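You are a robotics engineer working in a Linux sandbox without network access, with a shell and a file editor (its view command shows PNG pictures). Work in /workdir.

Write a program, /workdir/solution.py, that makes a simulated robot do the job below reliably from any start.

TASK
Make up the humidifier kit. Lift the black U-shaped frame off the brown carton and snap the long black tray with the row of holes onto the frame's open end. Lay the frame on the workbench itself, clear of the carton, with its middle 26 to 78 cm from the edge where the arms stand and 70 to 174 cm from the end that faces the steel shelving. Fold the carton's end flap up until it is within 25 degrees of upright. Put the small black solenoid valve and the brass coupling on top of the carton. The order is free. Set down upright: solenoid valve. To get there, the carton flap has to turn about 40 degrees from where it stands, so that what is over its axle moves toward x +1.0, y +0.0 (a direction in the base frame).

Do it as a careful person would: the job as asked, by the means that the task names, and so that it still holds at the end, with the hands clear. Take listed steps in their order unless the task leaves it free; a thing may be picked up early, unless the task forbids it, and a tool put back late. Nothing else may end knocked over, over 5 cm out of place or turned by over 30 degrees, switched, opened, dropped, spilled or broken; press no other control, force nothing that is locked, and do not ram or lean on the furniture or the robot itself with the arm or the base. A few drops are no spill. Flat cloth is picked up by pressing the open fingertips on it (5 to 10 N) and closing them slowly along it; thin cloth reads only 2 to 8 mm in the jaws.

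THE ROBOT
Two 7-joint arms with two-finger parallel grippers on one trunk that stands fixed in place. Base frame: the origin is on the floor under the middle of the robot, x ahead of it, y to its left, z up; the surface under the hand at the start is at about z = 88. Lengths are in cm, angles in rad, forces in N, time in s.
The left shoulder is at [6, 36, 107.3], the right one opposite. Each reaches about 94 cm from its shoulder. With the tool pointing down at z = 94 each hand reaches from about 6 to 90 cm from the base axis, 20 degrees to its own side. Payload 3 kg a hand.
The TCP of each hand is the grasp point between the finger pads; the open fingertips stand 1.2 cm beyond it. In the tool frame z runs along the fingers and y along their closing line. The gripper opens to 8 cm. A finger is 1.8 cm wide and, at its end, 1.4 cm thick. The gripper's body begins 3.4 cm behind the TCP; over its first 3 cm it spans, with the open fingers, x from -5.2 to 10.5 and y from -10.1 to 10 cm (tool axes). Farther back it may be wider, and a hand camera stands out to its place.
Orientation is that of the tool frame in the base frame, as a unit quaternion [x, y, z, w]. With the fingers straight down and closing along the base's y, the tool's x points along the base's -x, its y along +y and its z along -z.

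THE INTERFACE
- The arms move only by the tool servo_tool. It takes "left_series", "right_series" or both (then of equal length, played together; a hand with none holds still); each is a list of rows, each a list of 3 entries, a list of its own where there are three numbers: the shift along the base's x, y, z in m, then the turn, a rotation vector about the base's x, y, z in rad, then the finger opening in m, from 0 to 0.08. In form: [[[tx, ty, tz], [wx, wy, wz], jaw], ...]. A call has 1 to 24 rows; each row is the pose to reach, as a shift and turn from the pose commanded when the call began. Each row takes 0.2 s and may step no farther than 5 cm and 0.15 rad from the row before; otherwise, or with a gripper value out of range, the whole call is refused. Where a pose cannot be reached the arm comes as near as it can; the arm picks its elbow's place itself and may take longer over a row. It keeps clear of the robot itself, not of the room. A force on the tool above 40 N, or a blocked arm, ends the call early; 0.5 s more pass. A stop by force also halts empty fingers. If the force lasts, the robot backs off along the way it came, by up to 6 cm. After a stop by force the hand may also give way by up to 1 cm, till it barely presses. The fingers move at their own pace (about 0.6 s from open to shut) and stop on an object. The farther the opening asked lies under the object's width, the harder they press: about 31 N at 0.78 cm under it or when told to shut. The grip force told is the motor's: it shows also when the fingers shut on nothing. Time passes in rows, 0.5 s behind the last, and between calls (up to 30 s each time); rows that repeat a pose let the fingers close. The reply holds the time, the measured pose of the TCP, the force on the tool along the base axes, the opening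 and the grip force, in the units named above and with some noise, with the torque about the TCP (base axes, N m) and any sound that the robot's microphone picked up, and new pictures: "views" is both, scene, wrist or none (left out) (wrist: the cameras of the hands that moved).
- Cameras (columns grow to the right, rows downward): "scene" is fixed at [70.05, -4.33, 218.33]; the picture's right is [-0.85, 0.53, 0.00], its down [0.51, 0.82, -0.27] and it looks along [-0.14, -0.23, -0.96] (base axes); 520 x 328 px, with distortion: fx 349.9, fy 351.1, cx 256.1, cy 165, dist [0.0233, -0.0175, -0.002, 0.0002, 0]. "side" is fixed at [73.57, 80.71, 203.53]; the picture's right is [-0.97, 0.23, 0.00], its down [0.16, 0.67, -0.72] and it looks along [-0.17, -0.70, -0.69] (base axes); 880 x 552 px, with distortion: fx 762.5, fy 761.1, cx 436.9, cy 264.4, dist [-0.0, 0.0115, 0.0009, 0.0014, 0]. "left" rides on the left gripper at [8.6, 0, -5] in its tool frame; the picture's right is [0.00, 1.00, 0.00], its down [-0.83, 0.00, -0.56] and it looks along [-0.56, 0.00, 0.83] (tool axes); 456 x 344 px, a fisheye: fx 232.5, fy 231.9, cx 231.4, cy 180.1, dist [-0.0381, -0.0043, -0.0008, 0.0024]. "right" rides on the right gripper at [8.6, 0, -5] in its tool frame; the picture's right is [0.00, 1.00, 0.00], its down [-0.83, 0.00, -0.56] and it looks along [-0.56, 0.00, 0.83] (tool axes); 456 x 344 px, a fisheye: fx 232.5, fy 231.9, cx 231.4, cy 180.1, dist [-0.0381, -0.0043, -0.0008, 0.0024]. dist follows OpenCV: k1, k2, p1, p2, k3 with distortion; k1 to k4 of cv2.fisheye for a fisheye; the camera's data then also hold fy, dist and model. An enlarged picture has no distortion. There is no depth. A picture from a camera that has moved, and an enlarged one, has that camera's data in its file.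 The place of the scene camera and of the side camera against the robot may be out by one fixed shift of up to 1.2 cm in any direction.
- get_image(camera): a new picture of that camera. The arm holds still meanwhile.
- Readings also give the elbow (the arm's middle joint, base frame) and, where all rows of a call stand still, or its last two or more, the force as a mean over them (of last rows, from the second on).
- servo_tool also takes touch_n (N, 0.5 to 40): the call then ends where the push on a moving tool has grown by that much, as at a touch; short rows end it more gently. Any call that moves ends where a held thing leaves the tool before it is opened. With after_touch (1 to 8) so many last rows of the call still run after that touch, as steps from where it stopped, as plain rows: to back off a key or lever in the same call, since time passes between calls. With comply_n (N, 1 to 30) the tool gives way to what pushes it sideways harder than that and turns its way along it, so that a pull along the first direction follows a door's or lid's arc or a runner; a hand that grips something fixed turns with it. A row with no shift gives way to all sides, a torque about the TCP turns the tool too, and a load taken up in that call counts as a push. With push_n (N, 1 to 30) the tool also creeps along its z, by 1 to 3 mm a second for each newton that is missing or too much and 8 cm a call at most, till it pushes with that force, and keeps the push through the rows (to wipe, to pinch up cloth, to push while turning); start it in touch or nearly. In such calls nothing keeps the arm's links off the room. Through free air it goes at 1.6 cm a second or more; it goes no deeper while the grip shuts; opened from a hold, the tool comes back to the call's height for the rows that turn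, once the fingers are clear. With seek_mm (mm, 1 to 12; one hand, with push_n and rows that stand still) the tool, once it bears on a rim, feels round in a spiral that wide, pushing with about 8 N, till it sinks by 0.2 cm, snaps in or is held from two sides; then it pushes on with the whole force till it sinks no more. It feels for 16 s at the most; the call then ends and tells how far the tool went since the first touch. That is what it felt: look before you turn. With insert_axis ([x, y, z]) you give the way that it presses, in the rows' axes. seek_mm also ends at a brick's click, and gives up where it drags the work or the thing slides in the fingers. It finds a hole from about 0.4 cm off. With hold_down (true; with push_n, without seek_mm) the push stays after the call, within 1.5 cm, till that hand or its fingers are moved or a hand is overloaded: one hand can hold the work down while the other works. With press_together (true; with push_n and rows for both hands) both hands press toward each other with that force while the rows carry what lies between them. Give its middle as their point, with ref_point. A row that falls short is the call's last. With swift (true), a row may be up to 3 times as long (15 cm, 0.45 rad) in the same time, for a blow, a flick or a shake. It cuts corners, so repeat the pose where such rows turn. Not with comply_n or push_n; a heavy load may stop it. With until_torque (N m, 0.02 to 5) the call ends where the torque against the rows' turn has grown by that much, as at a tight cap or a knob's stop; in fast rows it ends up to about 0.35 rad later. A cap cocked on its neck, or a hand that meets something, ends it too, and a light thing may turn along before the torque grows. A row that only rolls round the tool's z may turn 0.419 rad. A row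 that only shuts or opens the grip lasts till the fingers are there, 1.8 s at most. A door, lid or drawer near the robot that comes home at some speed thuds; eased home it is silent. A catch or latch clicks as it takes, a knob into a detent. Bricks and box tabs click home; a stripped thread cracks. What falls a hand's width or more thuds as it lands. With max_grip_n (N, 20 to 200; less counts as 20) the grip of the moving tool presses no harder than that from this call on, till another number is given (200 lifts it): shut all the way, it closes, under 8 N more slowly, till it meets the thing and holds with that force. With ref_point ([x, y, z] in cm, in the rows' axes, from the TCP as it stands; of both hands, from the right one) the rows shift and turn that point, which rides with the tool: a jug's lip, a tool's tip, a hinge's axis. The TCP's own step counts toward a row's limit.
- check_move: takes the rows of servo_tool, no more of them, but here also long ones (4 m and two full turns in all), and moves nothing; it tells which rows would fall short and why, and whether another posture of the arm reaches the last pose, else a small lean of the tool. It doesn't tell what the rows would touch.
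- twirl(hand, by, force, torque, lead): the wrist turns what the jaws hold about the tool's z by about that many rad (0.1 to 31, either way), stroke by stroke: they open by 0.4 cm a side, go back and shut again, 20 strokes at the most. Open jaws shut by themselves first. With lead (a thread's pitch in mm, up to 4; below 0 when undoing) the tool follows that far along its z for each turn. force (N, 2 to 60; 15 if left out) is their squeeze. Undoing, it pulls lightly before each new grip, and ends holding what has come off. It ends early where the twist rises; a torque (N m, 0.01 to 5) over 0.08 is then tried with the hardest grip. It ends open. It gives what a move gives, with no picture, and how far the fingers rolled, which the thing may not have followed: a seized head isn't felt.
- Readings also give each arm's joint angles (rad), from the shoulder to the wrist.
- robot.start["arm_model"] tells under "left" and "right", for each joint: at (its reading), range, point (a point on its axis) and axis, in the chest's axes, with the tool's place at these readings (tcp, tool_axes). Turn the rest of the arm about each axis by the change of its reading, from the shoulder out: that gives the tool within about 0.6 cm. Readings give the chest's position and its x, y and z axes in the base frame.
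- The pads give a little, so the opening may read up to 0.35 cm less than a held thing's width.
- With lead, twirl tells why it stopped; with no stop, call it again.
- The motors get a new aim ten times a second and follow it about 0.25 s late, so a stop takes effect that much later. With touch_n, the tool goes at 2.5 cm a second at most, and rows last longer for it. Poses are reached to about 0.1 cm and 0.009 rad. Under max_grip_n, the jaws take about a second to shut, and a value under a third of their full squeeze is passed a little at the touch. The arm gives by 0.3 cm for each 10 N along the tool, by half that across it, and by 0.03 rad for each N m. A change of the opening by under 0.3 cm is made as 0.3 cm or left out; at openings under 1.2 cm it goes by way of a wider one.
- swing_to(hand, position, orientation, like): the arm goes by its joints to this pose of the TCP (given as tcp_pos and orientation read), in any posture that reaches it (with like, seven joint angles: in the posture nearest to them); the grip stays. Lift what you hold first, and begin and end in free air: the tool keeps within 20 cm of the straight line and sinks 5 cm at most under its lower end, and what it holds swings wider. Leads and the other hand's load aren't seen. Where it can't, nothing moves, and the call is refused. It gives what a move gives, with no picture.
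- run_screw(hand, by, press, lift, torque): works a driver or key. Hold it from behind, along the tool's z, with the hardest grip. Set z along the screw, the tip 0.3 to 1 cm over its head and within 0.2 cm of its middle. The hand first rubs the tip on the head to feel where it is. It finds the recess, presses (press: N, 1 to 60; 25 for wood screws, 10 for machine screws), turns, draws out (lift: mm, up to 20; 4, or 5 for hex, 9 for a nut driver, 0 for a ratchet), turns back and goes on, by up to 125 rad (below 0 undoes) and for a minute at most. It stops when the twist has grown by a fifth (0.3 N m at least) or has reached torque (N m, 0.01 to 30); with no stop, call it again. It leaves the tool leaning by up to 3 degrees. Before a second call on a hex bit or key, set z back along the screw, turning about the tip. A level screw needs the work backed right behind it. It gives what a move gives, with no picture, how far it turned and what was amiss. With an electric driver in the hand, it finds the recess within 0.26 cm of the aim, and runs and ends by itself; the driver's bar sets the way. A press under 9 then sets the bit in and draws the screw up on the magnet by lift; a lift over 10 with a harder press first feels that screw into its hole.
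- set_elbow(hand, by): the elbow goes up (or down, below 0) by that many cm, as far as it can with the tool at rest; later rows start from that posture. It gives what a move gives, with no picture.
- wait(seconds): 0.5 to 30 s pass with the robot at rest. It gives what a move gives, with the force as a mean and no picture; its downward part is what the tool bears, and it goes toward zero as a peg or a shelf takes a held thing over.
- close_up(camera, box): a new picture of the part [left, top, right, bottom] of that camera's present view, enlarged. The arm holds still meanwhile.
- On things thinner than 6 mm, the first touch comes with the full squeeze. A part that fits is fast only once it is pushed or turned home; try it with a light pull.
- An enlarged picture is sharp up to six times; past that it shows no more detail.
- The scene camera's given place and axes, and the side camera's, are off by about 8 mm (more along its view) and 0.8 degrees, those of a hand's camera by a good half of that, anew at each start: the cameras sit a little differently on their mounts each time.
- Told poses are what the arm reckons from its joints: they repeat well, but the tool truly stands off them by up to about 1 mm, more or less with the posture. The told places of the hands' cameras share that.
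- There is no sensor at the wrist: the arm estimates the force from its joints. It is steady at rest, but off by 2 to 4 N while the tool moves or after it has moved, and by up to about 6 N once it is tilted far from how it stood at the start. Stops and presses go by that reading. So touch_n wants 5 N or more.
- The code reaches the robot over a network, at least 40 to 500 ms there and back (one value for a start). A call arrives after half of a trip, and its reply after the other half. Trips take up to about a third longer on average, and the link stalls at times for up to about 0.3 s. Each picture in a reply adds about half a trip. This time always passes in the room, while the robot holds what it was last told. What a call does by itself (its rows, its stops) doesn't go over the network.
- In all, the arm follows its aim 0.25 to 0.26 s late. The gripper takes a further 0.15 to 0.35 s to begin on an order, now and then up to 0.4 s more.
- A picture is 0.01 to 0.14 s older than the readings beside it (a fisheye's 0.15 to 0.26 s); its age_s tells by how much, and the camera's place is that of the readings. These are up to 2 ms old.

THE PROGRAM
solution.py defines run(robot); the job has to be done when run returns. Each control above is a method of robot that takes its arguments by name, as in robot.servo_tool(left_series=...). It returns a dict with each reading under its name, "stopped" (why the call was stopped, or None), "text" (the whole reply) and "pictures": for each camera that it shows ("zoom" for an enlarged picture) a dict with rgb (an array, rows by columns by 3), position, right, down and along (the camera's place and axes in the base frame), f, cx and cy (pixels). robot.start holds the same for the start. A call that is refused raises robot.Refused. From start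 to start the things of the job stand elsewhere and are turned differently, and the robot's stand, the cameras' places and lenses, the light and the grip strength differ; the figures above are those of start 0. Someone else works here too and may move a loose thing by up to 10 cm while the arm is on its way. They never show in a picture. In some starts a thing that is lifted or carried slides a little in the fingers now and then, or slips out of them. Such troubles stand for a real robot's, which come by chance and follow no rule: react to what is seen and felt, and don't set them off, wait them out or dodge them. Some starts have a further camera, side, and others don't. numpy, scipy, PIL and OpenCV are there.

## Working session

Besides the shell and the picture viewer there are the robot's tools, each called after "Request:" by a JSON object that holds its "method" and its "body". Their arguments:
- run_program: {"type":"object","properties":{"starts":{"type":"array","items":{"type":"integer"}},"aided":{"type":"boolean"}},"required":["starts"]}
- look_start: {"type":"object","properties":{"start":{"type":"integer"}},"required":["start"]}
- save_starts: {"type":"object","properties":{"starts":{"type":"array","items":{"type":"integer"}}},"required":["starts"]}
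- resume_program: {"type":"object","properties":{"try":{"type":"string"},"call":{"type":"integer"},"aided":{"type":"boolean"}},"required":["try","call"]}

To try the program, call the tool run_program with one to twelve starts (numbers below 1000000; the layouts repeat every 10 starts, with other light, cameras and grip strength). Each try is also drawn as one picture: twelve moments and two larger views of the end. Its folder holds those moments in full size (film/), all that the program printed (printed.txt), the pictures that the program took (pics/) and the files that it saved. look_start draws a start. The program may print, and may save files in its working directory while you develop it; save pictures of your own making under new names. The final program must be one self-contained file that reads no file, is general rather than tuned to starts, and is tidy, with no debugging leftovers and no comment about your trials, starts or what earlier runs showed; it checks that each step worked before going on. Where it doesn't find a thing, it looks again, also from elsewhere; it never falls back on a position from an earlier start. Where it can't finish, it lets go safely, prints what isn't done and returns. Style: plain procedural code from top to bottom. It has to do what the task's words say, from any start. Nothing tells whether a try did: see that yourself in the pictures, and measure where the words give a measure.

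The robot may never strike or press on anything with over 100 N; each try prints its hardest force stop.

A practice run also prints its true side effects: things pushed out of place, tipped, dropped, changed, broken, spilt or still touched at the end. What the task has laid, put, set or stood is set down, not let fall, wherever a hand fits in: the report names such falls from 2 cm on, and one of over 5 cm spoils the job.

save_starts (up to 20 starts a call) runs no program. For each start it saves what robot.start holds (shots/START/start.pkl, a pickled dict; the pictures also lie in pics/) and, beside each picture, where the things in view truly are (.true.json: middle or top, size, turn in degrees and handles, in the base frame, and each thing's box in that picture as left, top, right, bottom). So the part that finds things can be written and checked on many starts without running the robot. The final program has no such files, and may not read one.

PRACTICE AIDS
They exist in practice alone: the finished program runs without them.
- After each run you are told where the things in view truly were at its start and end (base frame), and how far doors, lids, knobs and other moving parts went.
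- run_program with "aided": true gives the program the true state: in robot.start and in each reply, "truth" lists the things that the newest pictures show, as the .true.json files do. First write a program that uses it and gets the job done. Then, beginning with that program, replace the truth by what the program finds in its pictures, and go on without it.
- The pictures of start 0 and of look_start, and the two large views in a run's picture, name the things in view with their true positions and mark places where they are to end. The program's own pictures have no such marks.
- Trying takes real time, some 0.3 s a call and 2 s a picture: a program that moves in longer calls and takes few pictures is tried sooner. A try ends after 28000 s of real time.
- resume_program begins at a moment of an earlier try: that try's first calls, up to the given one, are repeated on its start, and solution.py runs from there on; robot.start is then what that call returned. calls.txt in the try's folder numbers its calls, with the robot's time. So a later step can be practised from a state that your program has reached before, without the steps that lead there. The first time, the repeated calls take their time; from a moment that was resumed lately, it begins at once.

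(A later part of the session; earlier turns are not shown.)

Request:
{"method": "run_program", "body": {"starts": [30,31,32,33,34,35,36,37,38,39], "aided": true}}

```text
start 30: the program crashed; ended at 338 s after 216 calls; force stops 0; side effects: none; picture: runs/020_start30/film.png
truly, at the start (base frame, cm): new pad frame middle [53.0, -4.8, 95.8], turned 180.0 degrees; grey workbench top [82.0, -35.0, 88.0], turned -90.0 degrees; carton flap middle [31.1, -2.0, 89.7], turned to 45.0 degrees (shut 0.0, open 170.0); brass coupling middle [67.0, -82.8, 89.4], turned 117.0 degrees; water panel carton middle [50.1, -2.0, 90.5], turned 0.0 degrees; solenoid valve middle [78.6, -31.0, 90.9], turned 80.0 degrees; clean distribution tray middle [55.0, -35.0, 90.5], turned 0.0 degrees; tuck tongue middle [30.1, -2.0, 91.9], turned to -0.0 degrees (shut 0.0, open 95.0); new water panel middle [50.3, -2.0, 90.3], turned 90.0 degrees
truly, at the end (base frame, cm): new pad frame middle [84.1, 4.0, 91.2], turned 180.0 degrees; grey workbench top [82.0, -35.0, 88.0], turned -90.0 degrees; carton flap middle [32.2, -2.0, 90.3], turned to 18.5 degrees (shut 0.0, open 170.0); brass coupling middle [67.0, -82.8, 89.4], turned 117.0 degrees; water panel carton middle [50.4, -2.0, 90.5], turned 0.0 degrees; solenoid valve middle [78.6, -31.0, 90.9], turned 80.0 degrees; sponge middle [87.0, 50.0, 89.6]; ink pad lid middle [72.8, 48.5, 88.2], turned to 180.0 degrees (shut 0.0, open 180.0); measuring jug middle [105.0, 47.5, 95.2], turned 5.0 degrees; ink pad middle [65.4, 48.5, 88.6], turned -90.0 degrees; clean distribution tray middle [84.0, -13.5, 91.5], turned 0.0 degrees; parcel scale tare button middle [87.2, 60.8, 92.6], slid to -0.0 (shut 0.0, open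 0.2); marker pen middle [77.0, 61.0, 88.9], turned -78.0 degrees; rubber stamp middle [69.0, 60.0, 91.9], turned -86.0 degrees
truly, parts that move: carton flap turns from 0 (shut) to 170 (open) degrees: 45 at the start, 18.5 to 45 on the way, 18.5 at the end; tuck tongue turns from 0 (shut) to 95 (open) degrees: -0 at the start, -0 to 0.3 on the way, 0.3 at the end; ink pad lid turns from 0 (shut) to 180 (open) degrees: 180 at the start, 180 to 180 on the way, 180 at the end; parcel scale tare button slides from 0 (shut) to 2 (open) mm: -0 at the start, -0 to -0 on the way, -0 at the end; spray bottle trigger turns from 0 (shut) to 20 (open) degrees: -0 at the start, -0 to -0 on the way, -0 at the end; power switch turns from 0 (shut) to 70 (open) degrees: 0 at the start, 0 to 0 on the way, 0 at the end; humidity dial turns from 0 (shut) to 270 (open) degrees: 0 at the start, 0 to 0 on the way, 0 at the end
Traceback (most recent call last):
  File "solution.py", line 1220, in run
    try: _run(Counted(robot))
         ~~~~^^^^^^^^^^^^^^^^
  File "solution.py", line 1124, in run
    undone = [words for words, (step, tries) in steps.items() if not achieve(robot, step, tries)]
                                                                     ~~~~~~~^^^^^^^^^^^^^^^^^^^^
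  File "solution.py", line 1107, in achieve
    if step(robot):
       ~~~~^^^^^^^
  File "solution.py", line 1052, in make_kit
    locate(robot, "kit")
    ~~~~~~^^^^^^^^^^^^^^
  File "solution.py", line 752, in locate
    if hand not in HELD and recognise(survey(robot, hand), name, 34) and inspect(robot, name):
                            ~~~~~~~~~^^^^^^^^^^^^^^^^^^^^^^^^^^^^^^^
  File "solution.py", line 1163, in recognise
    r=_recognise(pictures,name,radius)
  File "solution.py", line 501, in recognise
    share, pose = judged(pictures, name, settled(name, PLACES[name]), FLAT) if name in PLACES else (0, None)
                  ~~~~~~^^^^^^^^^^^^^^^^^^^^^^^^^^^^^^^^^^^^^^^^^^^^^^^^^^^
  File "solution.py", line 1168, in judged
    r=_judged(pictures,name,guess,slack);LJ[0]=r[0]
  File "solution.py", line 466, in judged
    pose = fit(pictures, SHAPES[name], guess, besides(name), slack)
  File "solution.py", line 311, in fit
    mount = MOUNTS[pictures[0]["hand"]]
                   ~~~~~~~~^^^
IndexError: list index out of range

start 31: the program ran to its end; ended at 509 s after 311 calls; force stops 0; side effects: pipe coupling tipped; picture: runs/020_start31/film.png
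truly, at the start (base frame, cm): new pad frame middle [48.0, -4.8, 95.8], turned 180.0 degrees; grey workbench top [77.0, -35.0, 88.0], turned -90.0 degrees; carton flap middle [26.1, -2.0, 89.7], turned to 45.0 degrees (shut 0.0, open 170.0); brass coupling middle [68.6, -58.8, 89.4], turned -162.0 degrees; water panel carton middle [45.1, -2.0, 90.5], turned 0.0 degrees; solenoid valve middle [74.4, -32.6, 90.9], turned -81.0 degrees; clean distribution tray middle [50.0, -35.0, 90.5], turned 0.0 degrees
truly, at the end (base frame, cm): new pad frame middle [79.6, 0.0, 91.2], turned 180.0 degrees; grey workbench top [77.0, -35.0, 88.0], turned -90.0 degrees; carton flap middle [27.4, -2.0, 90.3], turned to 18.5 degrees (shut 0.0, open 170.0); brass coupling middle [40.6, -2.0, 94.3], turned -150.0 degrees; water panel carton middle [45.6, -2.0, 90.5], turned 0.0 degrees; solenoid valve middle [51.0, -1.8, 95.9], turned -60.0 degrees; ink pad middle [60.4, 48.5, 88.6], turned -90.0 degrees; rubber stamp middle [64.0, 60.0, 91.9], turned -86.0 degrees; cleaning cloth middle [40.5, 70.4, 88.3], its own corners [[26.1, 83.5, 88.3], [27.5, 56.7, 88.6], [54.7, 57.8, 88.1], [54.0, 84.4, 88.3]], 96% lying open; ink pad lid middle [67.8, 48.5, 88.2], turned to 180.0 degrees (shut 0.0, open 180.0)
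truly, parts that move: carton flap turns from 0 (shut) to 170 (open) degrees: 45 at the start, 18.5 to 45 on the way, 18.5 at the end; ink pad lid turns from 0 (shut) to 180 (open) degrees: 180 at the start, 180 to 180 on the way, 180 at the end; tuck tongue turns from 0 (shut) to 95 (open) degrees: -0 at the start, -0 to 0.3 on the way, 0.3 at the end; spray bottle trigger turns from 0 (shut) to 20 (open) degrees: -0 at the start, -0 to -0 on the way, -0 at the end; power switch turns from 0 (shut) to 70 (open) degrees: 0 at the start, 0 to 0 on the way, 0 at the end; humidity dial turns from 0 (shut) to 270 (open) degrees: 0 at the start, 0 to 0 on the way, 0 at the end; parcel scale tare button slides from 0 (shut) to 2 (open) mm: -0 at the start, -0 to -0 on the way, -0 at the end; water valve lever turns from 0 (shut) to 90 (open) degrees: 0 at the start, 0 to 0 on the way, 0 at the end
Setback: the coupling slipped out of the hand.
The kit is made up.

start 32: the program ran to its end; ended at 536 s after 290 calls; force stops 0; side effects: none; picture: runs/020_start32/film.png
truly, at the start (base frame, cm): new pad frame middle [48.0, -4.8, 95.8], turned 180.0 degrees; grey workbench top [77.0, -35.0, 88.0], turned -90.0 degrees; carton flap middle [26.1, -2.0, 89.7], turned to 45.0 degrees (shut 0.0, open 170.0); brass coupling middle [36.0, -64.9, 89.4], turned -34.0 degrees; water panel carton middle [45.1, -2.0, 90.5], turned 0.0 degrees; solenoid valve middle [54.9, -47.7, 90.9], turned -19.0 degrees; clean distribution tray middle [50.0, -35.0, 90.5], turned 0.0 degrees; tuck tongue middle [25.1, -2.0, 91.9], turned to -0.0 degrees (shut 0.0, open 95.0); ink pad middle [60.4, 48.5, 88.6], turned -90.0 degrees
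truly, at the end (base frame, cm): new pad frame middle [79.4, 0.4, 91.2], turned -180.0 degrees; grey workbench top [77.0, -35.0, 88.0], turned -90.0 degrees; carton flap middle [27.2, -2.0, 90.3], turned to 18.5 degrees (shut 0.0, open 170.0); brass coupling middle [40.3, -2.1, 94.4], turned 120.0 degrees; water panel carton middle [45.4, -2.0, 90.5], turned 0.0 degrees; solenoid valve middle [50.5, -2.0, 95.9], turned -60.0 degrees; ink pad middle [60.4, 48.5, 88.6], turned -90.0 degrees; rubber stamp middle [64.0, 60.0, 91.9], turned -86.0 degrees; cleaning cloth middle [40.5, 70.4, 88.3], its own corners [[26.1, 83.5, 88.3], [27.5, 56.7, 88.6], [54.7, 57.8, 88.1], [54.0, 84.4, 88.3]], 96% lying open; ink pad lid middle [67.8, 48.5, 88.2], turned to 180.0 degrees (shut 0.0, open 180.0)
truly, parts that move: carton flap turns from 0 (shut) to 170 (open) degrees: 45 at the start, 18.4 to 45 on the way, 18.5 at the end; tuck tongue turns from 0 (shut) to 95 (open) degrees: -0 at the start, -0 to 0.3 on the way, 0.2 at the end; ink pad lid turns from 0 (shut) to 180 (open) degrees: 180 at the start, 180 to 180 on the way, 180 at the end; spray bottle trigger turns from 0 (shut) to 20 (open) degrees: -0 at the start, -0 to -0 on the way, -0 at the end; power switch turns from 0 (shut) to 70 (open) degrees: 0 at the start, 0 to 0 on the way, 0 at the end; parcel scale tare button slides from 0 (shut) to 2 (open) mm: -0 at the start, -0 to -0 on the way, -0 at the end; water valve lever turns from 0 (shut) to 90 (open) degrees: 0 at the start, 0 to 0 on the way, 0 at the end
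The kit is made up.

start 33: the program ran to its end; ended at 476 s after 294 calls; force stops 0; side effects: none; picture: runs/020_start33/film.png
truly, at the start (base frame, cm): new pad frame middle [48.0, -4.8, 95.8], turned 180.0 degrees; grey workbench top [77.0, -35.0, 88.0], turned -90.0 degrees; carton flap middle [26.1, -2.0, 89.7], turned to 45.0 degrees (shut 0.0, open 170.0); brass coupling middle [67.1, -66.9, 89.4], turned -112.0 degrees; water panel carton middle [45.1, -2.0, 90.5], turned 0.0 degrees; solenoid valve middle [73.9, -29.3, 90.9], turned 8.0 degrees; clean distribution tray middle [50.0, -35.0, 90.5], turned 0.0 degrees; tuck tongue middle [25.1, -2.0, 91.9], turned to -0.0 degrees (shut 0.0, open 95.0)
truly, at the end (base frame, cm): new pad frame middle [79.3, -0.1, 91.2], turned 180.0 degrees; grey workbench top [77.0, -35.0, 88.0], turned -90.0 degrees; carton flap middle [27.2, -2.0, 90.3], turned to 18.5 degrees (shut 0.0, open 170.0); brass coupling middle [40.1, -2.0, 94.4], turned -60.0 degrees; water panel carton middle [45.3, -2.0, 90.5], turned 0.0 degrees; solenoid valve middle [50.4, -2.0, 95.9], turned -60.0 degrees; ink pad middle [60.4, 48.5, 88.6], turned -90.0 degrees; rubber stamp middle [64.0, 60.0, 91.9], turned -86.0 degrees; cleaning cloth middle [40.5, 70.4, 88.3], its own corners [[26.1, 83.5, 88.3], [27.5, 56.7, 88.6], [54.7, 57.8, 88.1], [54.0, 84.4, 88.3]], 96% lying open; ink pad lid middle [67.8, 48.5, 88.2], turned to 180.0 degrees (shut 0.0, open 180.0)
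truly, parts that move: carton flap turns from 0 (shut) to 170 (open) degrees: 45 at the start, 18.4 to 45 on the way, 18.5 at the end; tuck tongue turns from 0 (shut) to 95 (open) degrees: -0 at the start, -0 to 0.2 on the way, 0.2 at the end; ink pad lid turns from 0 (shut) to 180 (open) degrees: 180 at the start, 180 to 180 on the way, 180 at the end; spray bottle trigger turns from 0 (shut) to 20 (open) degrees: -0 at the start, -0 to -0 on the way, -0 at the end; power switch turns from 0 (shut) to 70 (open) degrees: 0 at the start, 0 to 0 on the way, 0 at the end; humidity dial turns from 0 (shut) to 270 (open) degrees: 0 at the start, 0 to 0 on the way, 0 at the end; parcel scale tare button slides from 0 (shut) to 2 (open) mm: -0 at the start, -0 to -0 on the way, -0 at the end; water valve lever turns from 0 (shut) to 90 (open) degrees: 0 at the start, 0 to 0 on the way, 0 at the end
The kit is made up.

start 34: the program ran to its end; ended at 517 s after 295 calls; force stops 0; side effects: none; picture: runs/020_start34/film.png
truly, at the start (base frame, cm): new pad frame middle [53.0, -4.8, 95.8], turned 180.0 degrees; grey workbench top [82.0, -35.0, 88.0], turned -90.0 degrees; carton flap middle [31.1, -2.0, 89.7], turned to 45.0 degrees (shut 0.0, open 170.0); brass coupling middle [32.8, -55.9, 89.4], turned 145.0 degrees; water panel carton middle [50.1, -2.0, 90.5], turned 0.0 degrees; solenoid valve middle [79.4, -55.5, 90.9], turned -49.0 degrees; tuck tongue middle [30.1, -2.0, 91.9], turned to -0.0 degrees (shut 0.0, open 95.0); clean distribution tray middle [55.0, -35.0, 90.5], turned 0.0 degrees; new water panel middle [50.3, -2.0, 90.3], turned 90.0 degrees
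truly, at the end (base frame, cm): new pad frame middle [88.0, 3.9, 91.2], turned -166.0 degrees; grey workbench top [82.0, -35.0, 88.0], turned -90.0 degrees; carton flap middle [32.4, -2.0, 90.3], turned to 18.5 degrees (shut 0.0, open 170.0); brass coupling middle [45.7, -1.8, 94.4], turned -60.0 degrees; water panel carton middle [50.6, -2.0, 90.5], turned 0.0 degrees; solenoid valve middle [55.9, -1.7, 95.9], turned -60.0 degrees; ink pad middle [65.4, 48.5, 88.6], turned -90.0 degrees; cleaning cloth middle [45.5, 70.4, 88.3], its own corners [[31.1, 83.5, 88.3], [32.5, 56.7, 88.6], [59.7, 57.8, 88.1], [59.0, 84.4, 88.3]], 96% lying open
truly, parts that move: carton flap turns from 0 (shut) to 170 (open) degrees: 45 at the start, 18.4 to 45 on the way, 18.5 at the end; tuck tongue turns from 0 (shut) to 95 (open) degrees: -0 at the start, -0 to 0.3 on the way, 0.3 at the end; spray bottle trigger turns from 0 (shut) to 20 (open) degrees: -0 at the start, -0 to -0 on the way, -0 at the end; ink pad lid turns from 0 (shut) to 180 (open) degrees: 180 at the start, 180 to 180 on the way, 180 at the end; power switch turns from 0 (shut) to 70 (open) degrees: 0 at the start, 0 to 0 on the way, 0 at the end; humidity dial turns from 0 (shut) to 270 (open) degrees: 0 at the start, 0 to 0 on the way, 0 at the end; parcel scale tare button slides from 0 (shut) to 2 (open) mm: -0 at the start, -0 to -0 on the way, -0 at the end
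The kit is made up.

start 35: the program ran to its end; ended at 750 s after 397 calls; force stops 0; side effects: none; picture: runs/020_start35/film.png
truly, at the start (base frame, cm): new pad frame middle [48.0, 5.2, 95.8], turned 180.0 degrees; grey workbench top [77.0, -25.0, 88.0], turned -90.0 degrees; carton flap middle [26.1, 8.0, 89.7], turned to 45.0 degrees (shut 0.0, open 170.0); brass coupling middle [41.2, -72.7, 89.4], turned -113.0 degrees; water panel carton middle [45.1, 8.0, 90.5], turned 0.0 degrees; solenoid valve middle [51.7, -34.1, 90.9], turned 6.0 degrees; clean distribution tray middle [50.0, -25.0, 90.5], turned 0.0 degrees; tuck tongue middle [25.1, 8.0, 91.9], turned to -0.0 degrees (shut 0.0, open 95.0)
truly, at the end (base frame, cm): new pad frame middle [79.8, 9.6, 91.2], turned 179.0 degrees; grey workbench top [77.0, -25.0, 88.0], turned -90.0 degrees; carton flap middle [27.4, 8.0, 90.3], turned to 18.5 degrees (shut 0.0, open 170.0); brass coupling middle [40.6, 8.2, 94.4], turned -30.0 degrees; water panel carton middle [45.5, 8.0, 90.5], turned 0.0 degrees; solenoid valve middle [50.2, 7.9, 95.9], turned 120.0 degrees; ink pad middle [60.4, 58.5, 88.6], turned -90.0 degrees; power switch middle [66.4, -89.5, 112.6], turned to 0.0 degrees (shut 0.0, open 70.0)
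truly, parts that move: carton flap turns from 0 (shut) to 170 (open) degrees: 45 at the start, 18.4 to 45 on the way, 18.5 at the end; tuck tongue turns from 0 (shut) to 95 (open) degrees: -0 at the start, -0 to 0.4 on the way, 0.3 at the end; power switch turns from 0 (shut) to 70 (open) degrees: 0 at the start, 0 to 0 on the way, 0 at the end; ink pad lid turns from 0 (shut) to 180 (open) degrees: 180 at the start, 180 to 180 on the way, 180 at the end; parcel scale tare button slides from 0 (shut) to 2 (open) mm: -0 at the start, -0 to -0 on the way, -0 at the end; spray bottle trigger turns from 0 (shut) to 20 (open) degrees: -0 at the start, -0 to -0 on the way, -0 at the end; humidity dial turns from 0 (shut) to 270 (open) degrees: 0 at the start, 0 to 0 on the way, 0 at the end; blower switch turns from 0 (shut) to 70 (open) degrees: 0 at the start, 0 to 0 on the way, 0 at the end
Setback: the right hand has no free way.
Setback: the valve is no longer where it was.
Setback: the valve slipped out of the hand.
Setback: the valve slipped out of the hand.
The kit is made up.

start 36: the program ran to its end; ended at 485 s after 292 calls; force stops 0; side effects: none; picture: runs/020_start36/film.png
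truly, at the start (base frame, cm): new pad frame middle [48.0, -4.8, 95.8], turned 180.0 degrees; grey workbench top [77.0, -35.0, 88.0], turned -90.0 degrees; carton flap middle [26.1, -2.0, 89.7], turned to 45.0 degrees (shut 0.0, open 170.0); brass coupling middle [33.1, -82.4, 89.4], turned -106.0 degrees; water panel carton middle [45.1, -2.0, 90.5], turned 0.0 degrees; solenoid valve middle [73.1, -40.7, 90.9], turned 121.0 degrees; clean distribution tray middle [50.0, -35.0, 90.5], turned 0.0 degrees; new water panel middle [45.3, -2.0, 90.3], turned 90.0 degrees; tuck tongue middle [25.1, -2.0, 91.9], turned to -0.0 degrees (shut 0.0, open 95.0)
truly, at the end (base frame, cm): new pad frame middle [79.8, 0.8, 91.2], turned -180.0 degrees; grey workbench top [77.0, -35.0, 88.0], turned -90.0 degrees; carton flap middle [27.4, -2.0, 90.3], turned to 18.5 degrees (shut 0.0, open 170.0); brass coupling middle [40.6, -1.8, 94.4], turned -60.0 degrees; water panel carton middle [45.5, -2.0, 90.5], turned 0.0 degrees; solenoid valve middle [50.3, -2.1, 95.9], turned 120.0 degrees; ink pad middle [60.4, 48.5, 88.6], turned -90.0 degrees; rubber stamp middle [64.0, 60.0, 91.9], turned -86.0 degrees; cleaning cloth middle [40.5, 70.4, 88.3], its own corners [[26.1, 83.5, 88.3], [27.5, 56.7, 88.6], [54.7, 57.8, 88.1], [54.0, 84.4, 88.3]], 96% lying open; ink pad lid middle [67.8, 48.5, 88.2], turned to 180.0 degrees (shut 0.0, open 180.0)
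truly, parts that move: carton flap turns from 0 (shut) to 170 (open) degrees: 45 at the start, 18.4 to 45 on the way, 18.5 at the end; tuck tongue turns from 0 (shut) to 95 (open) degrees: -0 at the start, -0 to 0.3 on the way, 0.3 at the end; ink pad lid turns from 0 (shut) to 180 (open) degrees: 180 at the start, 180 to 180 on the way, 180 at the end; parcel scale tare button slides from 0 (shut) to 2 (open) mm: -0 at the start, -0 to -0 on the way, -0 at the end; spray bottle trigger turns from 0 (shut) to 20 (open) degrees: -0 at the start, -0 to -0 on the way, -0 at the end; power switch turns from 0 (shut) to 70 (open) degrees: 0 at the start, 0 to 0 on the way, 0 at the end; humidity dial turns from 0 (shut) to 270 (open) degrees: 0 at the start, 0 to 0 on the way, 0 at the end; water valve lever turns from 0 (shut) to 90 (open) degrees: 0 at the start, 0 to 0 on the way, 0 at the end
The kit is made up.

start 37: the program ran to its end; ended at 611 s after 349 calls; force stops 0; side effects: none; picture: runs/020_start37/film.png
truly, at the start (base frame, cm): new pad frame middle [48.0, 0.2, 95.8], turned 180.0 degrees; grey workbench top [77.0, -30.0, 88.0], turned -90.0 degrees; carton flap middle [26.1, 3.0, 89.7], turned to 45.0 degrees (shut 0.0, open 170.0); brass coupling middle [38.7, -70.0, 89.4], turned 134.0 degrees; water panel carton middle [45.1, 3.0, 90.5], turned 0.0 degrees; solenoid valve middle [52.9, -51.2, 90.9], turned -148.0 degrees; clean distribution tray middle [50.0, -30.0, 90.5], turned 0.0 degrees; tuck tongue middle [25.1, 3.0, 91.9], turned to -0.0 degrees (shut 0.0, open 95.0)
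truly, at the end (base frame, cm): new pad frame middle [79.7, 5.1, 91.2], turned 180.0 degrees; grey workbench top [77.0, -30.0, 88.0], turned -90.0 degrees; carton flap middle [27.4, 3.0, 90.3], turned to 18.5 degrees (shut 0.0, open 170.0); brass coupling middle [40.4, 3.2, 94.4], turned 150.0 degrees; water panel carton middle [45.5, 3.0, 90.5], turned 0.0 degrees; solenoid valve middle [50.4, 3.9, 95.9], turned 0.0 degrees; ink pad middle [60.4, 53.5, 88.6], turned -90.0 degrees; rubber stamp middle [64.0, 65.0, 91.9], turned -86.0 degrees; ink pad lid middle [67.8, 53.5, 88.2], turned to 180.0 degrees (shut 0.0, open 180.0)
truly, parts that move: carton flap turns from 0 (shut) to 170 (open) degrees: 45 at the start, 18.4 to 45 on the way, 18.5 at the end; tuck tongue turns from 0 (shut) to 95 (open) degrees: -0 at the start, -0 to 0.3 on the way, 0.3 at the end; ink pad lid turns from 0 (shut) to 180 (open) degrees: 180 at the start, 180 to 180 on the way, 180 at the end; spray bottle trigger turns from 0 (shut) to 20 (open) degrees: -0 at the start, -0 to -0 on the way, -0 at the end; power switch turns from 0 (shut) to 70 (open) degrees: 0 at the start, 0 to 0 on the way, 0 at the end; humidity dial turns from 0 (shut) to 270 (open) degrees: 0 at the start, 0 to 0 on the way, 0 at the end; blower switch turns from 0 (shut) to 70 (open) degrees: 0 at the start, 0 to 0 on the way, 0 at the end; parcel scale tare button slides from 0 (shut) to 2 (open) mm: -0 at the start, -0 to -0 on the way, -0 at the end
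Setback: the coupling slipped out of the hand.
Setback: the valve slipped out of the hand.
Setback: the valve slipped out of the hand.
The kit is made up.

start 38: the program ran to its end; ended at 490 s after 293 calls; force stops 0; side effects: none; picture: runs/020_start38/film.png
truly, at the start (base frame, cm): new pad frame middle [48.0, -4.8, 95.8], turned 180.0 degrees; grey workbench top [77.0, -35.0, 88.0], turned -90.0 degrees; carton flap middle [26.1, -2.0, 89.7], turned to 45.0 degrees (shut 0.0, open 170.0); brass coupling middle [30.4, -63.9, 89.4], turned 52.0 degrees; water panel carton middle [45.1, -2.0, 90.5], turned 0.0 degrees; solenoid valve middle [60.8, -58.8, 90.9], turned -179.0 degrees; clean distribution tray middle [50.0, -35.0, 90.5], turned 0.0 degrees; tuck tongue middle [25.1, -2.0, 91.9], turned to -0.0 degrees (shut 0.0, open 95.0)
truly, at the end (base frame, cm): new pad frame middle [80.2, -0.2, 91.3], turned 179.0 degrees; grey workbench top [77.0, -35.0, 88.0], turned -90.0 degrees; carton flap middle [27.4, -2.0, 90.3], turned to 18.5 degrees (shut 0.0, open 170.0); brass coupling middle [40.7, -1.6, 94.4], turned 120.0 degrees; water panel carton middle [45.5, -2.0, 90.5], turned 0.0 degrees; solenoid valve middle [50.7, -1.6, 95.9], turned -60.0 degrees; ink pad middle [60.4, 48.5, 88.6], turned -90.0 degrees; rubber stamp middle [64.0, 60.0, 91.9], turned -86.0 degrees; cleaning cloth middle [40.5, 70.4, 88.3], its own corners [[26.1, 83.5, 88.3], [27.5, 56.7, 88.6], [54.7, 57.8, 88.1], [54.0, 84.4, 88.3]], 96% lying open; ink pad lid middle [67.8, 48.5, 88.2], turned to 180.0 degrees (shut 0.0, open 180.0)
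truly, parts that move: carton flap turns from 0 (shut) to 170 (open) degrees: 45 at the start, 18.4 to 45 on the way, 18.5 at the end; tuck tongue turns from 0 (shut) to 95 (open) degrees: -0 at the start, -0 to 0.3 on the way, 0.3 at the end; ink pad lid turns from 0 (shut) to 180 (open) degrees: 180 at the start, 180 to 180 on the way, 180 at the end; parcel scale tare button slides from 0 (shut) to 2 (open) mm: -0 at the start, -0 to -0 on the way, -0 at the end; spray bottle trigger turns from 0 (shut) to 20 (open) degrees: -0 at the start, -0 to -0 on the way, -0 at the end; power switch turns from 0 (shut) to 70 (open) degrees: 0 at the start, 0 to 0 on the way, 0 at the end; humidity dial turns from 0 (shut) to 270 (open) degrees: 0 at the start, 0 to 0 on the way, 0 at the end; water valve lever turns from 0 (shut) to 90 (open) degrees: 0 at the start, 0 to 0 on the way, 0 at the end
The kit is made up.

start 39: the program ran to its end; ended at 755 s after 401 calls; force stops 0; side effects: none; picture: runs/020_start39/film.png
truly, at the start (base frame, cm): new pad frame middle [48.0, 0.2, 95.8], turned 180.0 degrees; grey workbench top [77.0, -30.0, 88.0], turned -90.0 degrees; carton flap middle [26.1, 3.0, 89.7], turned to 45.0 degrees (shut 0.0, open 170.0); brass coupling middle [58.0, -64.5, 89.4], turned -171.0 degrees; water panel carton middle [45.1, 3.0, 90.5], turned 0.0 degrees; solenoid valve middle [71.7, -25.5, 90.9], turned 33.0 degrees; clean distribution tray middle [50.0, -30.0, 90.5], turned 0.0 degrees; tuck tongue middle [25.1, 3.0, 91.9], turned to -0.0 degrees (shut 0.0, open 95.0)
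truly, at the end (base frame, cm): new pad frame middle [79.3, 4.7, 91.2], turned 180.0 degrees; grey workbench top [77.0, -30.0, 88.0], turned -90.0 degrees; carton flap middle [27.3, 3.0, 90.3], turned to 18.5 degrees (shut 0.0, open 170.0); brass coupling middle [40.4, 3.2, 94.4], turned -30.0 degrees; water panel carton middle [45.4, 3.0, 90.5], turned 0.0 degrees; solenoid valve middle [66.9, -18.5, 90.9], turned 40.0 degrees; ink pad middle [60.4, 53.5, 88.6], turned -90.0 degrees; rubber stamp middle [64.0, 65.0, 91.9], turned -86.0 degrees; ink pad lid middle [67.8, 53.5, 88.2], turned to 180.0 degrees (shut 0.0, open 180.0)
truly, parts that move: carton flap turns from 0 (shut) to 170 (open) degrees: 45 at the start, 18.5 to 45 on the way, 18.5 at the end; tuck tongue turns from 0 (shut) to 95 (open) degrees: -0 at the start, -0 to 0.1 on the way, 0.1 at the end; ink pad lid turns from 0 (shut) to 180 (open) degrees: 180 at the start, 180 to 180 on the way, 180 at the end; spray bottle trigger turns from 0 (shut) to 20 (open) degrees: -0 at the start, -0 to -0 on the way, -0 at the end; power switch turns from 0 (shut) to 70 (open) degrees: 0 at the start, 0 to 0 on the way, 0 at the end; humidity dial turns from 0 (shut) to 270 (open) degrees: 0 at the start, 0 to 0 on the way, 0 at the end; blower switch turns from 0 (shut) to 70 (open) degrees: 0 at the start, 0 to 0 on the way, 0 at the end; parcel scale tare button slides from 0 (shut) to 2 (open) mm: -0 at the start, -0 to -0 on the way, -0 at the end
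e right hand has no free way.
Setback: the right hand has no free way.
Setback: the right hand has no free way.
Setback: the right hand has no free way.
Setback: the right hand has no free way.
Setback: the right hand has no free way.
Setback: the right hand has no free way.
Setback: the right hand has no free way.
Setback: the right hand has no free way.
Not done: the valve is not on the carton.
```

```bash
cd /workdir && for s in 30 39; do echo == $s; grep -v '^Setback: the right hand has no free' runs/020_start$s/log.txt | awk '!/rec (carton|frame 34|tray 34|coupling 34)/' | cut -c1-170 | tail -n +8 | head -26; done; grep -h press runs/020_*/log.txt | cut -c1-200
```

```text
== 30
[211|25|c99] took frame w 3.04 g 37.2 slant 0
[224|27|c107] air [0.81] delta [-0.09, 0.05, 0.0] [0.1, -0.1, 0.3]  err[-0.16, 0.06, 0.0] y-180.0 t90
[231|28|c111] hover tray 0.56 [0.04, 0.04, 0.0]  err[0.01, 0.04, -0.01] y0.0 t0
[240|28|c115] took tray w 4.49 g 36.9 slant 0
[257|28|c128] slide (0, 0) True
[279|28|c146] press 2/35.30 5/35.18 6/35.12 10/35.09 12/35.10 17/35.09 20/35.12 18/35.10 23/35.09 23/35.00S 9/34.99 4/34.99 3/34.99
[281|28|c147] sag [-0.14, -0.06, -0.32]
[285|28|c149] out [0.01, 0.0, -0.01]
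[287|28|c150] snapped
[316|28|c159] set kit [84.1, 4.0, 91.15] [-1.1, 0.0, 0.0]
[318|28|c216] real 464
== 39
[199|25|c98] took frame w 3.01 g 40.1 slant 0
[210|27|c106] air [0.79] delta [-0.03, 0.08, 0.17] [-0.1, -0.3, 0.4]  err[0.02, 0.09, 0.07] y180.0 t90
[216|28|c110] hover tray 0.47 [0.0, -0.0, 0.0]  err[0.07, -0.0, -0.01] y0.0 t0
[224|28|c114] took tray w 4.51 g 40.4 slant 0
[238|28|c127] slide (0, 0) True
[254|28|c142] press -0/35.29 2/35.23 8/35.21 10/35.22 12/35.21 14/35.20 17/35.10S 5/35.13 2/35.10 2/35.11
[256|28|c143] sag [-0.07, -0.08, -0.5]
[260|28|c145] out [0.01, 0.01, 0.0]
[261|28|c146] snapped
[280|28|c153] set kit [79.3, 4.8, 91.15] [-1.1, 0.0, 0.0]
[297|31|c167] rec kit 13 True 0.8 [79.3, 4.74, 91.15] [-1.1, 0.0, -0.5] err[-0.0, 0.04, -0.05] y180.0 t89 0s
[318|34|c178] rec coupling 13 True 0.94 [58.07, -64.47, 89.3] [-0.0, -0.0, 8.8] err[0.07, 0.03, -0.1] y-171.0 t0 0s
[324|35|c182] hover coupling 0.81 [-0.02, 0.11, 0.0]  err[0.05, 0.14, -0.1] y-171.0 t0
[331|35|c186] took coupling w 5.2 g 23.1 slant 0
[349|35|c192] set coupling [40.23, 3.02, 94.3] [0.0, 0.0, 150.0]
[364|38|c201] rec coupling 13 True 0.9 [40.49, 3.21, 94.3] [0.0, -0.0, 150.3] err[0.09, 0.01, -0.1] y-30.0 t0 0s
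[380|41|c211] rec valve 13 True 0.74 [71.94, -25.76, 88.0] [0.0, 0.0, 33.5] err[0.24, -0.26, 0.05] y33.0 t0 0s
[386|42|c215] hover valve 0.0 [0.08, -0.08, 0.0]  err[5.11, -7.34, 0.05] y40.0 t0
Setback: the valve is no longer where it was.
[402|45|c226] rec valve 13 True [0.76, 0.35, 0.45, 0.74] [67.19, -18.73, 88.0] [-0.0, 0.0, 39.8] err[0.29, -0.23, 0.05] y40.0 t0 4s
[424|48|c237] rec valve 13 True [0.7, 0.37, 0.24, 0.68] [67.19, -18.76, 88.0] [-0.0, 0.0, 38.6] err[0.29, -0.26, 0.05] y40.0 t0 4s
[446|51|c248] rec valve 13 True [0.71, 0.39, 0.25, 0.71] [67.19, -18.77, 88.0] [0.0, 0.0, 38.6] err[0.29, -0.27, 0.05] y40.0 t0 5s
[468|54|c259] rec valve 13 True [0.69, 0.38, 0.26, 0.7] [67.22, -18.76, 88.0] [-0.0, -0.0, 38.1] err[0.32, -0.26, 0.05] y40.0 t0 5s
[492|57|c270] rec valve 13 True [0.67, 0.3, 0.25, 0.67] [67.18, -18.76, 88.0] [-0.0, 0.0, 38.0] err[0.28, -0.26, 0.05] y40.0 t0 5s
[515|60|c281] rec valve 13 True [0.69, 0.38, 0.28, 0.69] [67.19, -18.76, 88.0] [-0.0, -0.0, 38.3] err[0.29, -0.26, 0.05] y40.0 t0 5s
[543|64|c295] flap 19.5 18.5
[279|28|c146] press 2/35.30 5/35.18 6/35.12 10/35.09 12/35.10 17/35.09 20/35.12 18/35.10 23/35.09 23/35.00S 9/34.99 4/34.99 3/34.99
[240|28|c144] press 5/35.69 7/35.71 9/35.68 11/35.65 20/35.66 21/35.67 22/35.65 24/35.54S 9/35.57 4/35.57 3/35.57
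[268|28|c141] press 1/35.65 6/35.62 8/35.62 12/35.61 14/35.50S 4/35.53 -0/35.54 -0/35.53
[236|28|c146] press 2/35.33 5/35.19 10/35.16 12/35.18 14/35.17 16/35.15 19/35.16 23/35.17 24/35.14 27/35.05S 11/35.06 7/35.07 6/35.05
[257|28|c145] press 0/35.30 1/35.17 3/35.14 7/35.14 10/35.14 14/35.11 12/35.12 14/35.14 19/34.99S 4/35.04 -0/35.04 -0/35.03
[362|38|c199] press 1/35.30 3/35.25 5/35.23 10/35.19 7/35.21 13/35.17 21/35.17 22/35.16 24/35.09S 8/35.08 2/35.08 0/35.08
[241|28|c145] press 3/35.41 5/35.25 8/35.25 15/35.24 11/35.26 15/35.25 20/35.22 22/35.20 26/35.10S 11/35.14 6/35.13 5/35.13
[233|28|c144] press 1/35.36 3/35.30 8/35.27 12/35.27 10/35.26 15/35.23 14/35.26 23/35.22 23/35.13S 8/35.16 3/35.15 3/35.14
[244|28|c146] press 4/35.33 5/35.25 7/35.18 13/35.17 14/35.18 19/35.14 17/35.17 22/35.14 25/35.14 28/35.05S 9/35.08 5/35.06 4/35.09
[254|28|c142] press -0/35.29 2/35.23 8/35.21 10/35.22 12/35.21 14/35.20 17/35.10S 5/35.13 2/35.10 2/35.11
```

```bash
cd /workdir && for s in 31 35 37; do echo == $s; grep -E 'Setback|STOP|thud|took|set |rec (valve|coupling) 13|hover (valve|coup)' runs/020_start$s/log.txt | cut -c1-170 ; done
```

```text
== 31
[186|25|c99] took frame w 3.0 g 41.9 slant 0
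[210|28|c115] took tray w 4.72 g 41.9 slant 0
[265|28|c155] set kit [79.7, -0.0, 91.15] [-1.1, 0.0, 0.0]
[299|34|c184] rec coupling 13 True 0.92 [68.64, -58.82, 89.3] [0.0, -0.0, 18.3] err[0.04, -0.02, -0.1] y-162.0 t0 0s
[304|35|c188] hover coupling 0.84 [-0.12, 0.15, -0.0]  err[-0.08, 0.14, -0.1] y-162.0 t0
[312|35|c192] took coupling w 5.2 g 24.7 slant 0
[317|35|c194] STOP right stopped in row 22 (right hand): the held thing left the tool; the commanded [49.64, -20.44, 97.75]
Setback: the coupling slipped out of the hand.
[332|38|c204] rec coupling 13 True [0.93, 0.42, 0.39, 0.94] [49.2, -24.91, 89.3] [0.0, 0.0, 80.1] err[0.1, -0.01, 0.0] y-100.0 t120 2s
[340|39|c208] hover coupling 0.83 [-0.08, -0.0, 0.0]  err[0.02, -0.01, 0.0] y-100.0 t120
[348|39|c212] took coupling w 2.16 g 22.9 slant 0
[362|39|c217] set coupling [40.63, -2.08, 94.3] [0.0, 0.0, 30.0]
[375|42|c226] rec coupling 13 True 0.91 [40.68, -2.01, 94.3] [0.0, 0.0, 29.3] err[0.08, -0.01, 0.0] y-150.0 t120 0s
[390|45|c236] rec valve 13 True 0.84 [74.05, -32.73, 88.0] [-0.0, 0.0, 97.8] err[-0.35, -0.13, 0.05] y-81.0 t0 0s
[395|46|c240] hover valve 0.74 [-0.09, -0.05, -0.0]  err[-0.44, -0.18, 0.05] y-81.0 t0
[403|46|c244] took valve w 3.2 g 25.0 slant 0
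[417|46|c249] set valve [50.63, -2.12, 93.0] [0.0, 0.0, 120.0]
[432|49|c259] rec valve 13 True 0.89 [50.73, -1.99, 93.0] [0.0, 0.0, 120.3] err[-0.27, -0.19, 0.05] y-60.0 t0 0s
[490|59|c300] rec coupling 13 True 0.91 [40.69, -1.99, 94.3] [0.0, -0.0, 29.2] err[0.09, 0.01, 0.0] y-150.0 t120 0s
[504|62|c309] rec valve 13 True 0.89 [50.73, -1.99, 93.0] [-0.0, 0.0, 120.0] err[-0.27, -0.19, 0.05] y-60.0 t0 0s
== 35
Setback: the right hand has no free way.
[214|27|c111] rec valve 13 True 0.77 [51.71, -34.53, 88.0] [0.0, 0.0, 6.8] err[0.01, -0.43, 0.05] y6.0 t0 0s
[221|28|c115] hover valve 0.66 [0.03, -0.1, -0.0]  err[0.04, -0.53, 0.05] y6.0 t0
[230|28|c119] took valve w 3.2 g 20.4 slant 0
[245|28|c124] set valve [52.2, -42.0, 88.0] [0.0, 0.0, 90.0]
[298|35|c153] took frame w 3.02 g 34.2 slant 0
[326|38|c169] took tray w 4.5 g 34.1 slant 0
[390|38|c210] set kit [79.7, 9.6, 91.15] [-1.1, 0.0, 0.0]
[430|44|c235] rec coupling 13 True 0.89 [41.17, -72.75, 89.3] [-0.0, 0.0, 66.6] err[-0.03, -0.05, -0.1] y-113.0 t0 0s
[436|45|c239] hover coupling 0.87 [-0.11, 0.08, 0.0]  err[-0.14, 0.03, -0.1] y-113.0 t0
[444|45|c243] took coupling w 5.2 g 20.7 slant 0
[464|45|c249] set coupling [40.49, 8.08, 94.3] [0.0, 0.0, 150.0]
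[480|48|c258] rec coupling 13 True 0.91 [40.6, 8.21, 94.3] [0.0, -0.0, 150.2] err[0.0, 0.01, -0.1] y-30.0 t0 0s
[498|51|c267] rec valve 13 True 0.84 [52.11, -42.02, 88.0] [-0.0, 0.0, 90.3] err[0.31, -0.02, 0.05] y90.0 t0 0s
[504|52|c271] hover valve 0.05 [0.66, -0.23, 0.0]  err[-1.53, 5.65, 0.05] y91.0 t0
Setback: the valve is no longer where it was.
[522|55|c281] rec valve 13 True [0.92, 0.37, 0.31, 0.92] [54.67, -47.98, 88.0] [0.0, -0.0, 92.0] err[0.37, -0.08, 0.05] y91.0 t0 6s
[534|56|c285] hover valve 0.77 [0.0, 0.02, -0.0]  err[0.37, -0.06, 0.05] y91.0 t0
[544|56|c289] STOP right stopped in row 5 (right hand): the held thing left the tool; the commanded  [54.68, -47.91, 95.23]
Setback: the valve slipped out of the hand.
[566|59|c301] rec valve 13 True 0.87 [54.58, -47.96, 88.0] [0.0, 0.0, 90.9] err[0.28, -0.06, 0.05] y91.0 t0 0s
[572|60|c305] hover valve 0.81 [-0.03, 0.02, -0.0]  err[0.24, -0.03, 0.05] y91.0 t0
[581|60|c309] took valve w 3.2 g 20.1 slant 0
[585|60|c311] STOP right stopped in row 13 (right hand): the held thing left the tool; the commanded [52.96, -26.04, 95.2]
Setback: the valve slipped out of the hand.
[607|63|c323] rec valve 13 True [0.89, 0.55, 0.32, 0.89] [53.07, -30.07, 88.0] [-0.0, -0.0, 101.7] err[0.27, 0.03, 0.05] y102.0 t0 5s
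[617|64|c327] hover valve 0.79 [0.02, 0.02, -0.0]  err[0.29, 0.06, 0.05] y102.0 t0
[627|64|c331] took valve w 3.2 g 20.9 slant 0
[642|64|c336] set valve [50.49, 8.1, 93.0] [0.0, 0.0, 120.0]
[659|67|c346] rec valve 13 True 0.92 [50.44, 8.04, 93.0] [0.0, 0.0, 120.6] err[0.24, 0.14, 0.05] y120.0 t0 0s
[727|77|c385] rec coupling 13 True 0.91 [40.6, 8.22, 94.3] [0.0, -0.0, 150.1] err[-0.0, 0.02, -0.1] y-30.0 t0 0s
[743|80|c394] rec valve 13 True 0.92 [50.45, 8.04, 93.0] [-0.0, -0.0, 120.4] err[0.25, 0.14, 0.05] y120.0 t0 0s
== 37
[180|25|c98] took frame w 3.02 g 38.4 slant 1
[204|28|c114] took tray w 4.49 g 37.7 slant 0
[258|28|c155] set kit [79.7, 5.2, 91.15] [-1.1, 0.0, 0.0]
[292|34|c182] rec coupling 13 True 0.91 [38.65, -70.0, 89.3] [-0.0, -0.0, 133.5] err[-0.05, 0.0, -0.1] y134.0 t0 0s
[298|35|c186] hover coupling 0.84 [-0.04, -0.07, 0.0]  err[-0.09, -0.07, -0.1] y134.0 t0
[306|35|c190] took coupling w 5.19 g 22.5 slant 0
[310|35|c192] STOP right stopped in row 20 (right hand): the held thing left the tool; the commanded [39.57, -32.64, 92.85]
Setback: the coupling slipped out of the hand.
[327|38|c202] rec coupling 13 True [0.9, 0.42, 0.29, 0.92] [39.24, -38.24, 89.3] [-0.0, 0.0, 135.5] err[-0.06, -0.04, -0.1] y136.0 t0 2s
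[334|39|c206] hover coupling 0.75 [-0.05, 0.02, 0.0]  err[-0.11, -0.02, -0.1] y136.0 t0
[341|39|c210] took coupling w 5.19 g 22.6 slant 0
[355|39|c215] set coupling [40.41, 3.18, 94.3] [0.0, 0.0, 150.0]
[369|42|c224] rec coupling 13 True 0.9 [40.46, 3.27, 94.3] [0.0, 0.0, 149.8] err[0.06, 0.07, -0.1] y150.0 t0 0s
[384|45|c233] rec valve 13 True 0.81 [52.67, -50.93, 88.0] [-0.0, 0.0, 32.0] err[-0.23, 0.27, 0.05] y-148.0 t0 0s
[390|46|c237] hover valve 0.63 [0.06, -0.09, -0.0]  err[-0.17, 0.19, 0.05] y-148.0 t0
[398|46|c241] took valve w 3.19 g 23.0 slant 0
[400|46|c243] STOP right stopped in row 6 (right hand): the held thing left the tool; the commanded  [52.44, -43.14, 95.19]
Setback: the valve slipped out of the hand.
[417|49|c255] rec valve 13 True [0.79, 0.3, 0.27, 0.79] [53.59, -48.41, 88.0] [0.0, 0.0, 40.7] err[-0.21, 0.29, 0.05] y-139.0 t0 4s
[427|50|c259] hover valve 0.69 [0.03, -0.06, -0.0]  err[-0.18, 0.23, 0.05] y-139.0 t0
[435|50|c263] took valve w 3.19 g 22.5 slant 1
[439|50|c265] STOP right stopped in row 17 (right hand): the held thing left the tool; the commanded [51.72, -17.58, 100.17]
Setback: the valve slipped out of the hand.
[454|53|c275] rec valve 13 True [0.88, 0.36, 0.26, 0.88] [54.23, -22.51, 89.31] [72.5, -0.1, 52.9] err[-0.22, 0.19, 0.5] y-127.0 t70 5s
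[465|54|c279] hover valve 0.75 [0.08, -0.12, -0.0]  err[-0.13, 0.08, 0.5] y-127.0 t70
[474|54|c283] took valve w 3.19 g 22.7 slant 53
[490|54|c289] set valve [50.41, 3.22, 93.0] [0.0, 0.0, 180.0]
[506|57|c299] rec valve 13 True 0.91 [50.36, 3.52, 93.0] [0.0, -0.0, -179.4] err[-0.04, -0.38, 0.05] y0.0 t0 0s
[592|67|c338] rec coupling 13 True 0.91 [40.45, 3.27, 94.3] [0.0, -0.0, 150.1] err[0.05, 0.07, -0.1] y150.0 t0 0s
[606|70|c347] rec valve 13 True 0.91 [50.36, 3.55, 93.0] [0.0, -0.0, -179.4] err[-0.04, -0.35, 0.05] y0.0 t0 0s
```

```bash
cd /workdir && for s in 31 32; do grep -E 'frame|air|tray|slide|sag|out' runs/020_start$s/log.txt | grep -v ' 34 '| cut -c1-170 ; done; sed -n 7,16p runs/020_start35/log.txt | cut -c1-150; grep -hE 'took (tray|frame)' runs/020_*/log.txt | awk '{printf "%s %s; ", $3,$5}'; echo;  grep -h 'hover tray' runs/020_*/log.txt | awk '{printf "%s ", $4}'; echo; grep -h 'hover frame' runs/020_*/log.txt | awk '{printf "%s ", $4}'; grep -h ' air ' runs/020_*/log.txt | cut -c14-150
```

```text
[154|21|c79] rec tray 13 True 0.78 [50.02, -35.07, 90.49] [0.0, -0.0, 179.8] err[0.02, -0.07, -0.01] y0.0 t0 0s
[173|24|c91] rec frame 13 True 0.86 [48.3, -4.56, 95.8] [-0.0, 0.0, -0.0] err[-0.2, 0.24, -0.0] y-180.0 t90 0s
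[179|25|c95] hover frame 0.51 [-0.14, -0.24, -0.0]  err[-0.34, 0.0, -0.0] y-180.0 t90
[186|25|c99] took frame w 3.0 g 41.9 slant 0
[196|27|c107] air [0.81] delta [0.43, -0.04, 0.13] [0.1, -0.3, 0.1]  err[0.07, 0.03, 0.01] y180.0 t90
[202|28|c111] hover tray 0.62 [-0.07, -0.05, 0.0]  err[-0.01, -0.06, -0.01] y0.0 t0
[210|28|c115] took tray w 4.72 g 41.9 slant 0
[224|28|c128] slide (0, 0) True
[242|28|c145] sag [-0.19, -0.19, -0.26]
[246|28|c147] out [-0.01, 0.01, 0.0]
Setback: the coupling slipped out of the hand.
[165|21|c79] rec tray 13 True [0.7, 0.45, 0.39, 0.74] [49.82, -35.11, 90.49] [-0.0, 0.0, 0.0] err[-0.18, -0.11, -0.01] y0.0 t0 9s
[196|24|c91] rec frame 13 True 0.84 [48.05, -4.55, 95.8] [-0.0, 0.0, 0.1] err[-0.25, 0.25, -0.0] y-180.0 t90 0s
[202|25|c95] hover frame 0.44 [-0.26, -0.26, -0.0]  err[-0.51, -0.01, -0.0] y-180.0 t90
[210|25|c99] took frame w 3.02 g 33.6 slant 0
[221|27|c107] air [0.78] delta [0.44, -0.05, 0.04] [0.2, -0.1, 0.1]  err[-0.02, -0.07, 0.07] y180.0 t90
[228|28|c111] hover tray 0.58 [0.01, 0.02, 0.0]  err[-0.04, -0.03, -0.01] y0.0 t0
[237|28|c115] took tray w 4.96 g 32.8 slant 0
[252|28|c128] slide (0, 0) True
[270|28|c142] sag [-0.09, 0.01, -0.24]
[273|28|c144] out [0.0, 0.01, 0.01]
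[114|13|c49] rec carton 13 True 0.94 [44.99, 8.12, 93.0] [0.0, 0.0, 0.1] err[-0.11, 0.12, 0.0] y0.0 t0 0s
[119|14|c52] flap 46.5 45.0
[152|17|c68] rec carton 13 True 0.94 [45.5, 8.15, 93.0] [0.0, 0.0, 0.1] err[0.0, 0.15, 0.0] y0.0 t0 0s
Setback: the right hand has no free way.
[176|20|c90] rec carton 13 True 0.94 [45.46, 8.14, 93.0] [0.0, 0.0, 0.2] err[-0.04, 0.14, 0.0] y0.0 t0 0s
[180|21|c93] flap 18.5 18.5
[197|24|c102] rec tray 13 True 0.77 [49.95, -25.0, 90.5] [-0.0, 0.0, 0.2] err[-0.05, 0.0, 0.0] y0.0 t0 0s
[214|27|c111] rec valve 13 True 0.77 [51.71, -34.53, 88.0] [0.0, 0.0, 6.8] err[0.01, -0.43, 0.05] y6.0 t0 0s
[221|28|c115] hover valve 0.66 [0.03, -0.1, -0.0]  err[0.04, -0.53, 0.05] y6.0 t0
[230|28|c119] took valve w 3.2 g 20.4 slant 0
frame 3.04; tray 4.49; frame 3.0; tray 4.72; frame 3.02; tray 4.96; frame 3.02; tray 4.51; frame 3.02; tray 4.5; frame 3.02; tray 4.5; frame 3.01; tray 4.51; frame 3.02; tray 4.49; frame 3.02; tray 4.51; frame 3.01; tray 4.51; 
0.56 0.62 0.58 0.57 0.6 0.67 0.61 0.61 0.59 0.47 
0.41 0.51 0.44 0.5 0.42 0.36 0.33 0.48 0.49 0.43  air [0.81] delta [-0.09, 0.05, 0.0] [0.1, -0.1, 0.3]  err[-0.16, 0.06, 0.0] y-180.0 t90
 air [0.81] delta [0.43, -0.04, 0.13] [0.1, -0.3, 0.1]  err[0.07, 0.03, 0.01] y180.0 t90
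 air [0.78] delta [0.44, -0.05, 0.04] [0.2, -0.1, 0.1]  err[-0.02, -0.07, 0.07] y180.0 t90
 air [0.77] delta [0.26, -0.0, 0.08] [0.0, 0.2, -0.3]  err[-0.01, 0.02, -0.05] y179.0 t90
 air [0.81] delta [-0.17, 0.09, 0.08] [0.5, 0.3, 0.3]  err[-0.15, 0.05, 0.09] y-180.0 t90
 air [0.81] delta [-0.11, -0.03, 0.02] [0.3, 0.3, 0.6]  err[-0.17, -0.03, 0.01] y-180.0 t90
 air [0.79] delta [0.13, -0.05, -0.01] [-0.1, 0.4, -0.3]  err[-0.0, -0.02, -0.02] y180.0 t90
 air [0.83] delta [-0.01, -0.03, 0.19] [0.0, -0.3, 0.2]  err[-0.13, -0.02, 0.1] y-180.0 t90
 air [0.81] delta [-0.31, 0.09, 0.16] [0.4, -0.0, 0.5]  err[-0.14, 0.1, 0.12] y-180.0 t90
 air [0.79] delta [-0.03, 0.08, 0.17] [-0.1, -0.3, 0.4]  err[0.02, 0.09, 0.07] y180.0 t90
```

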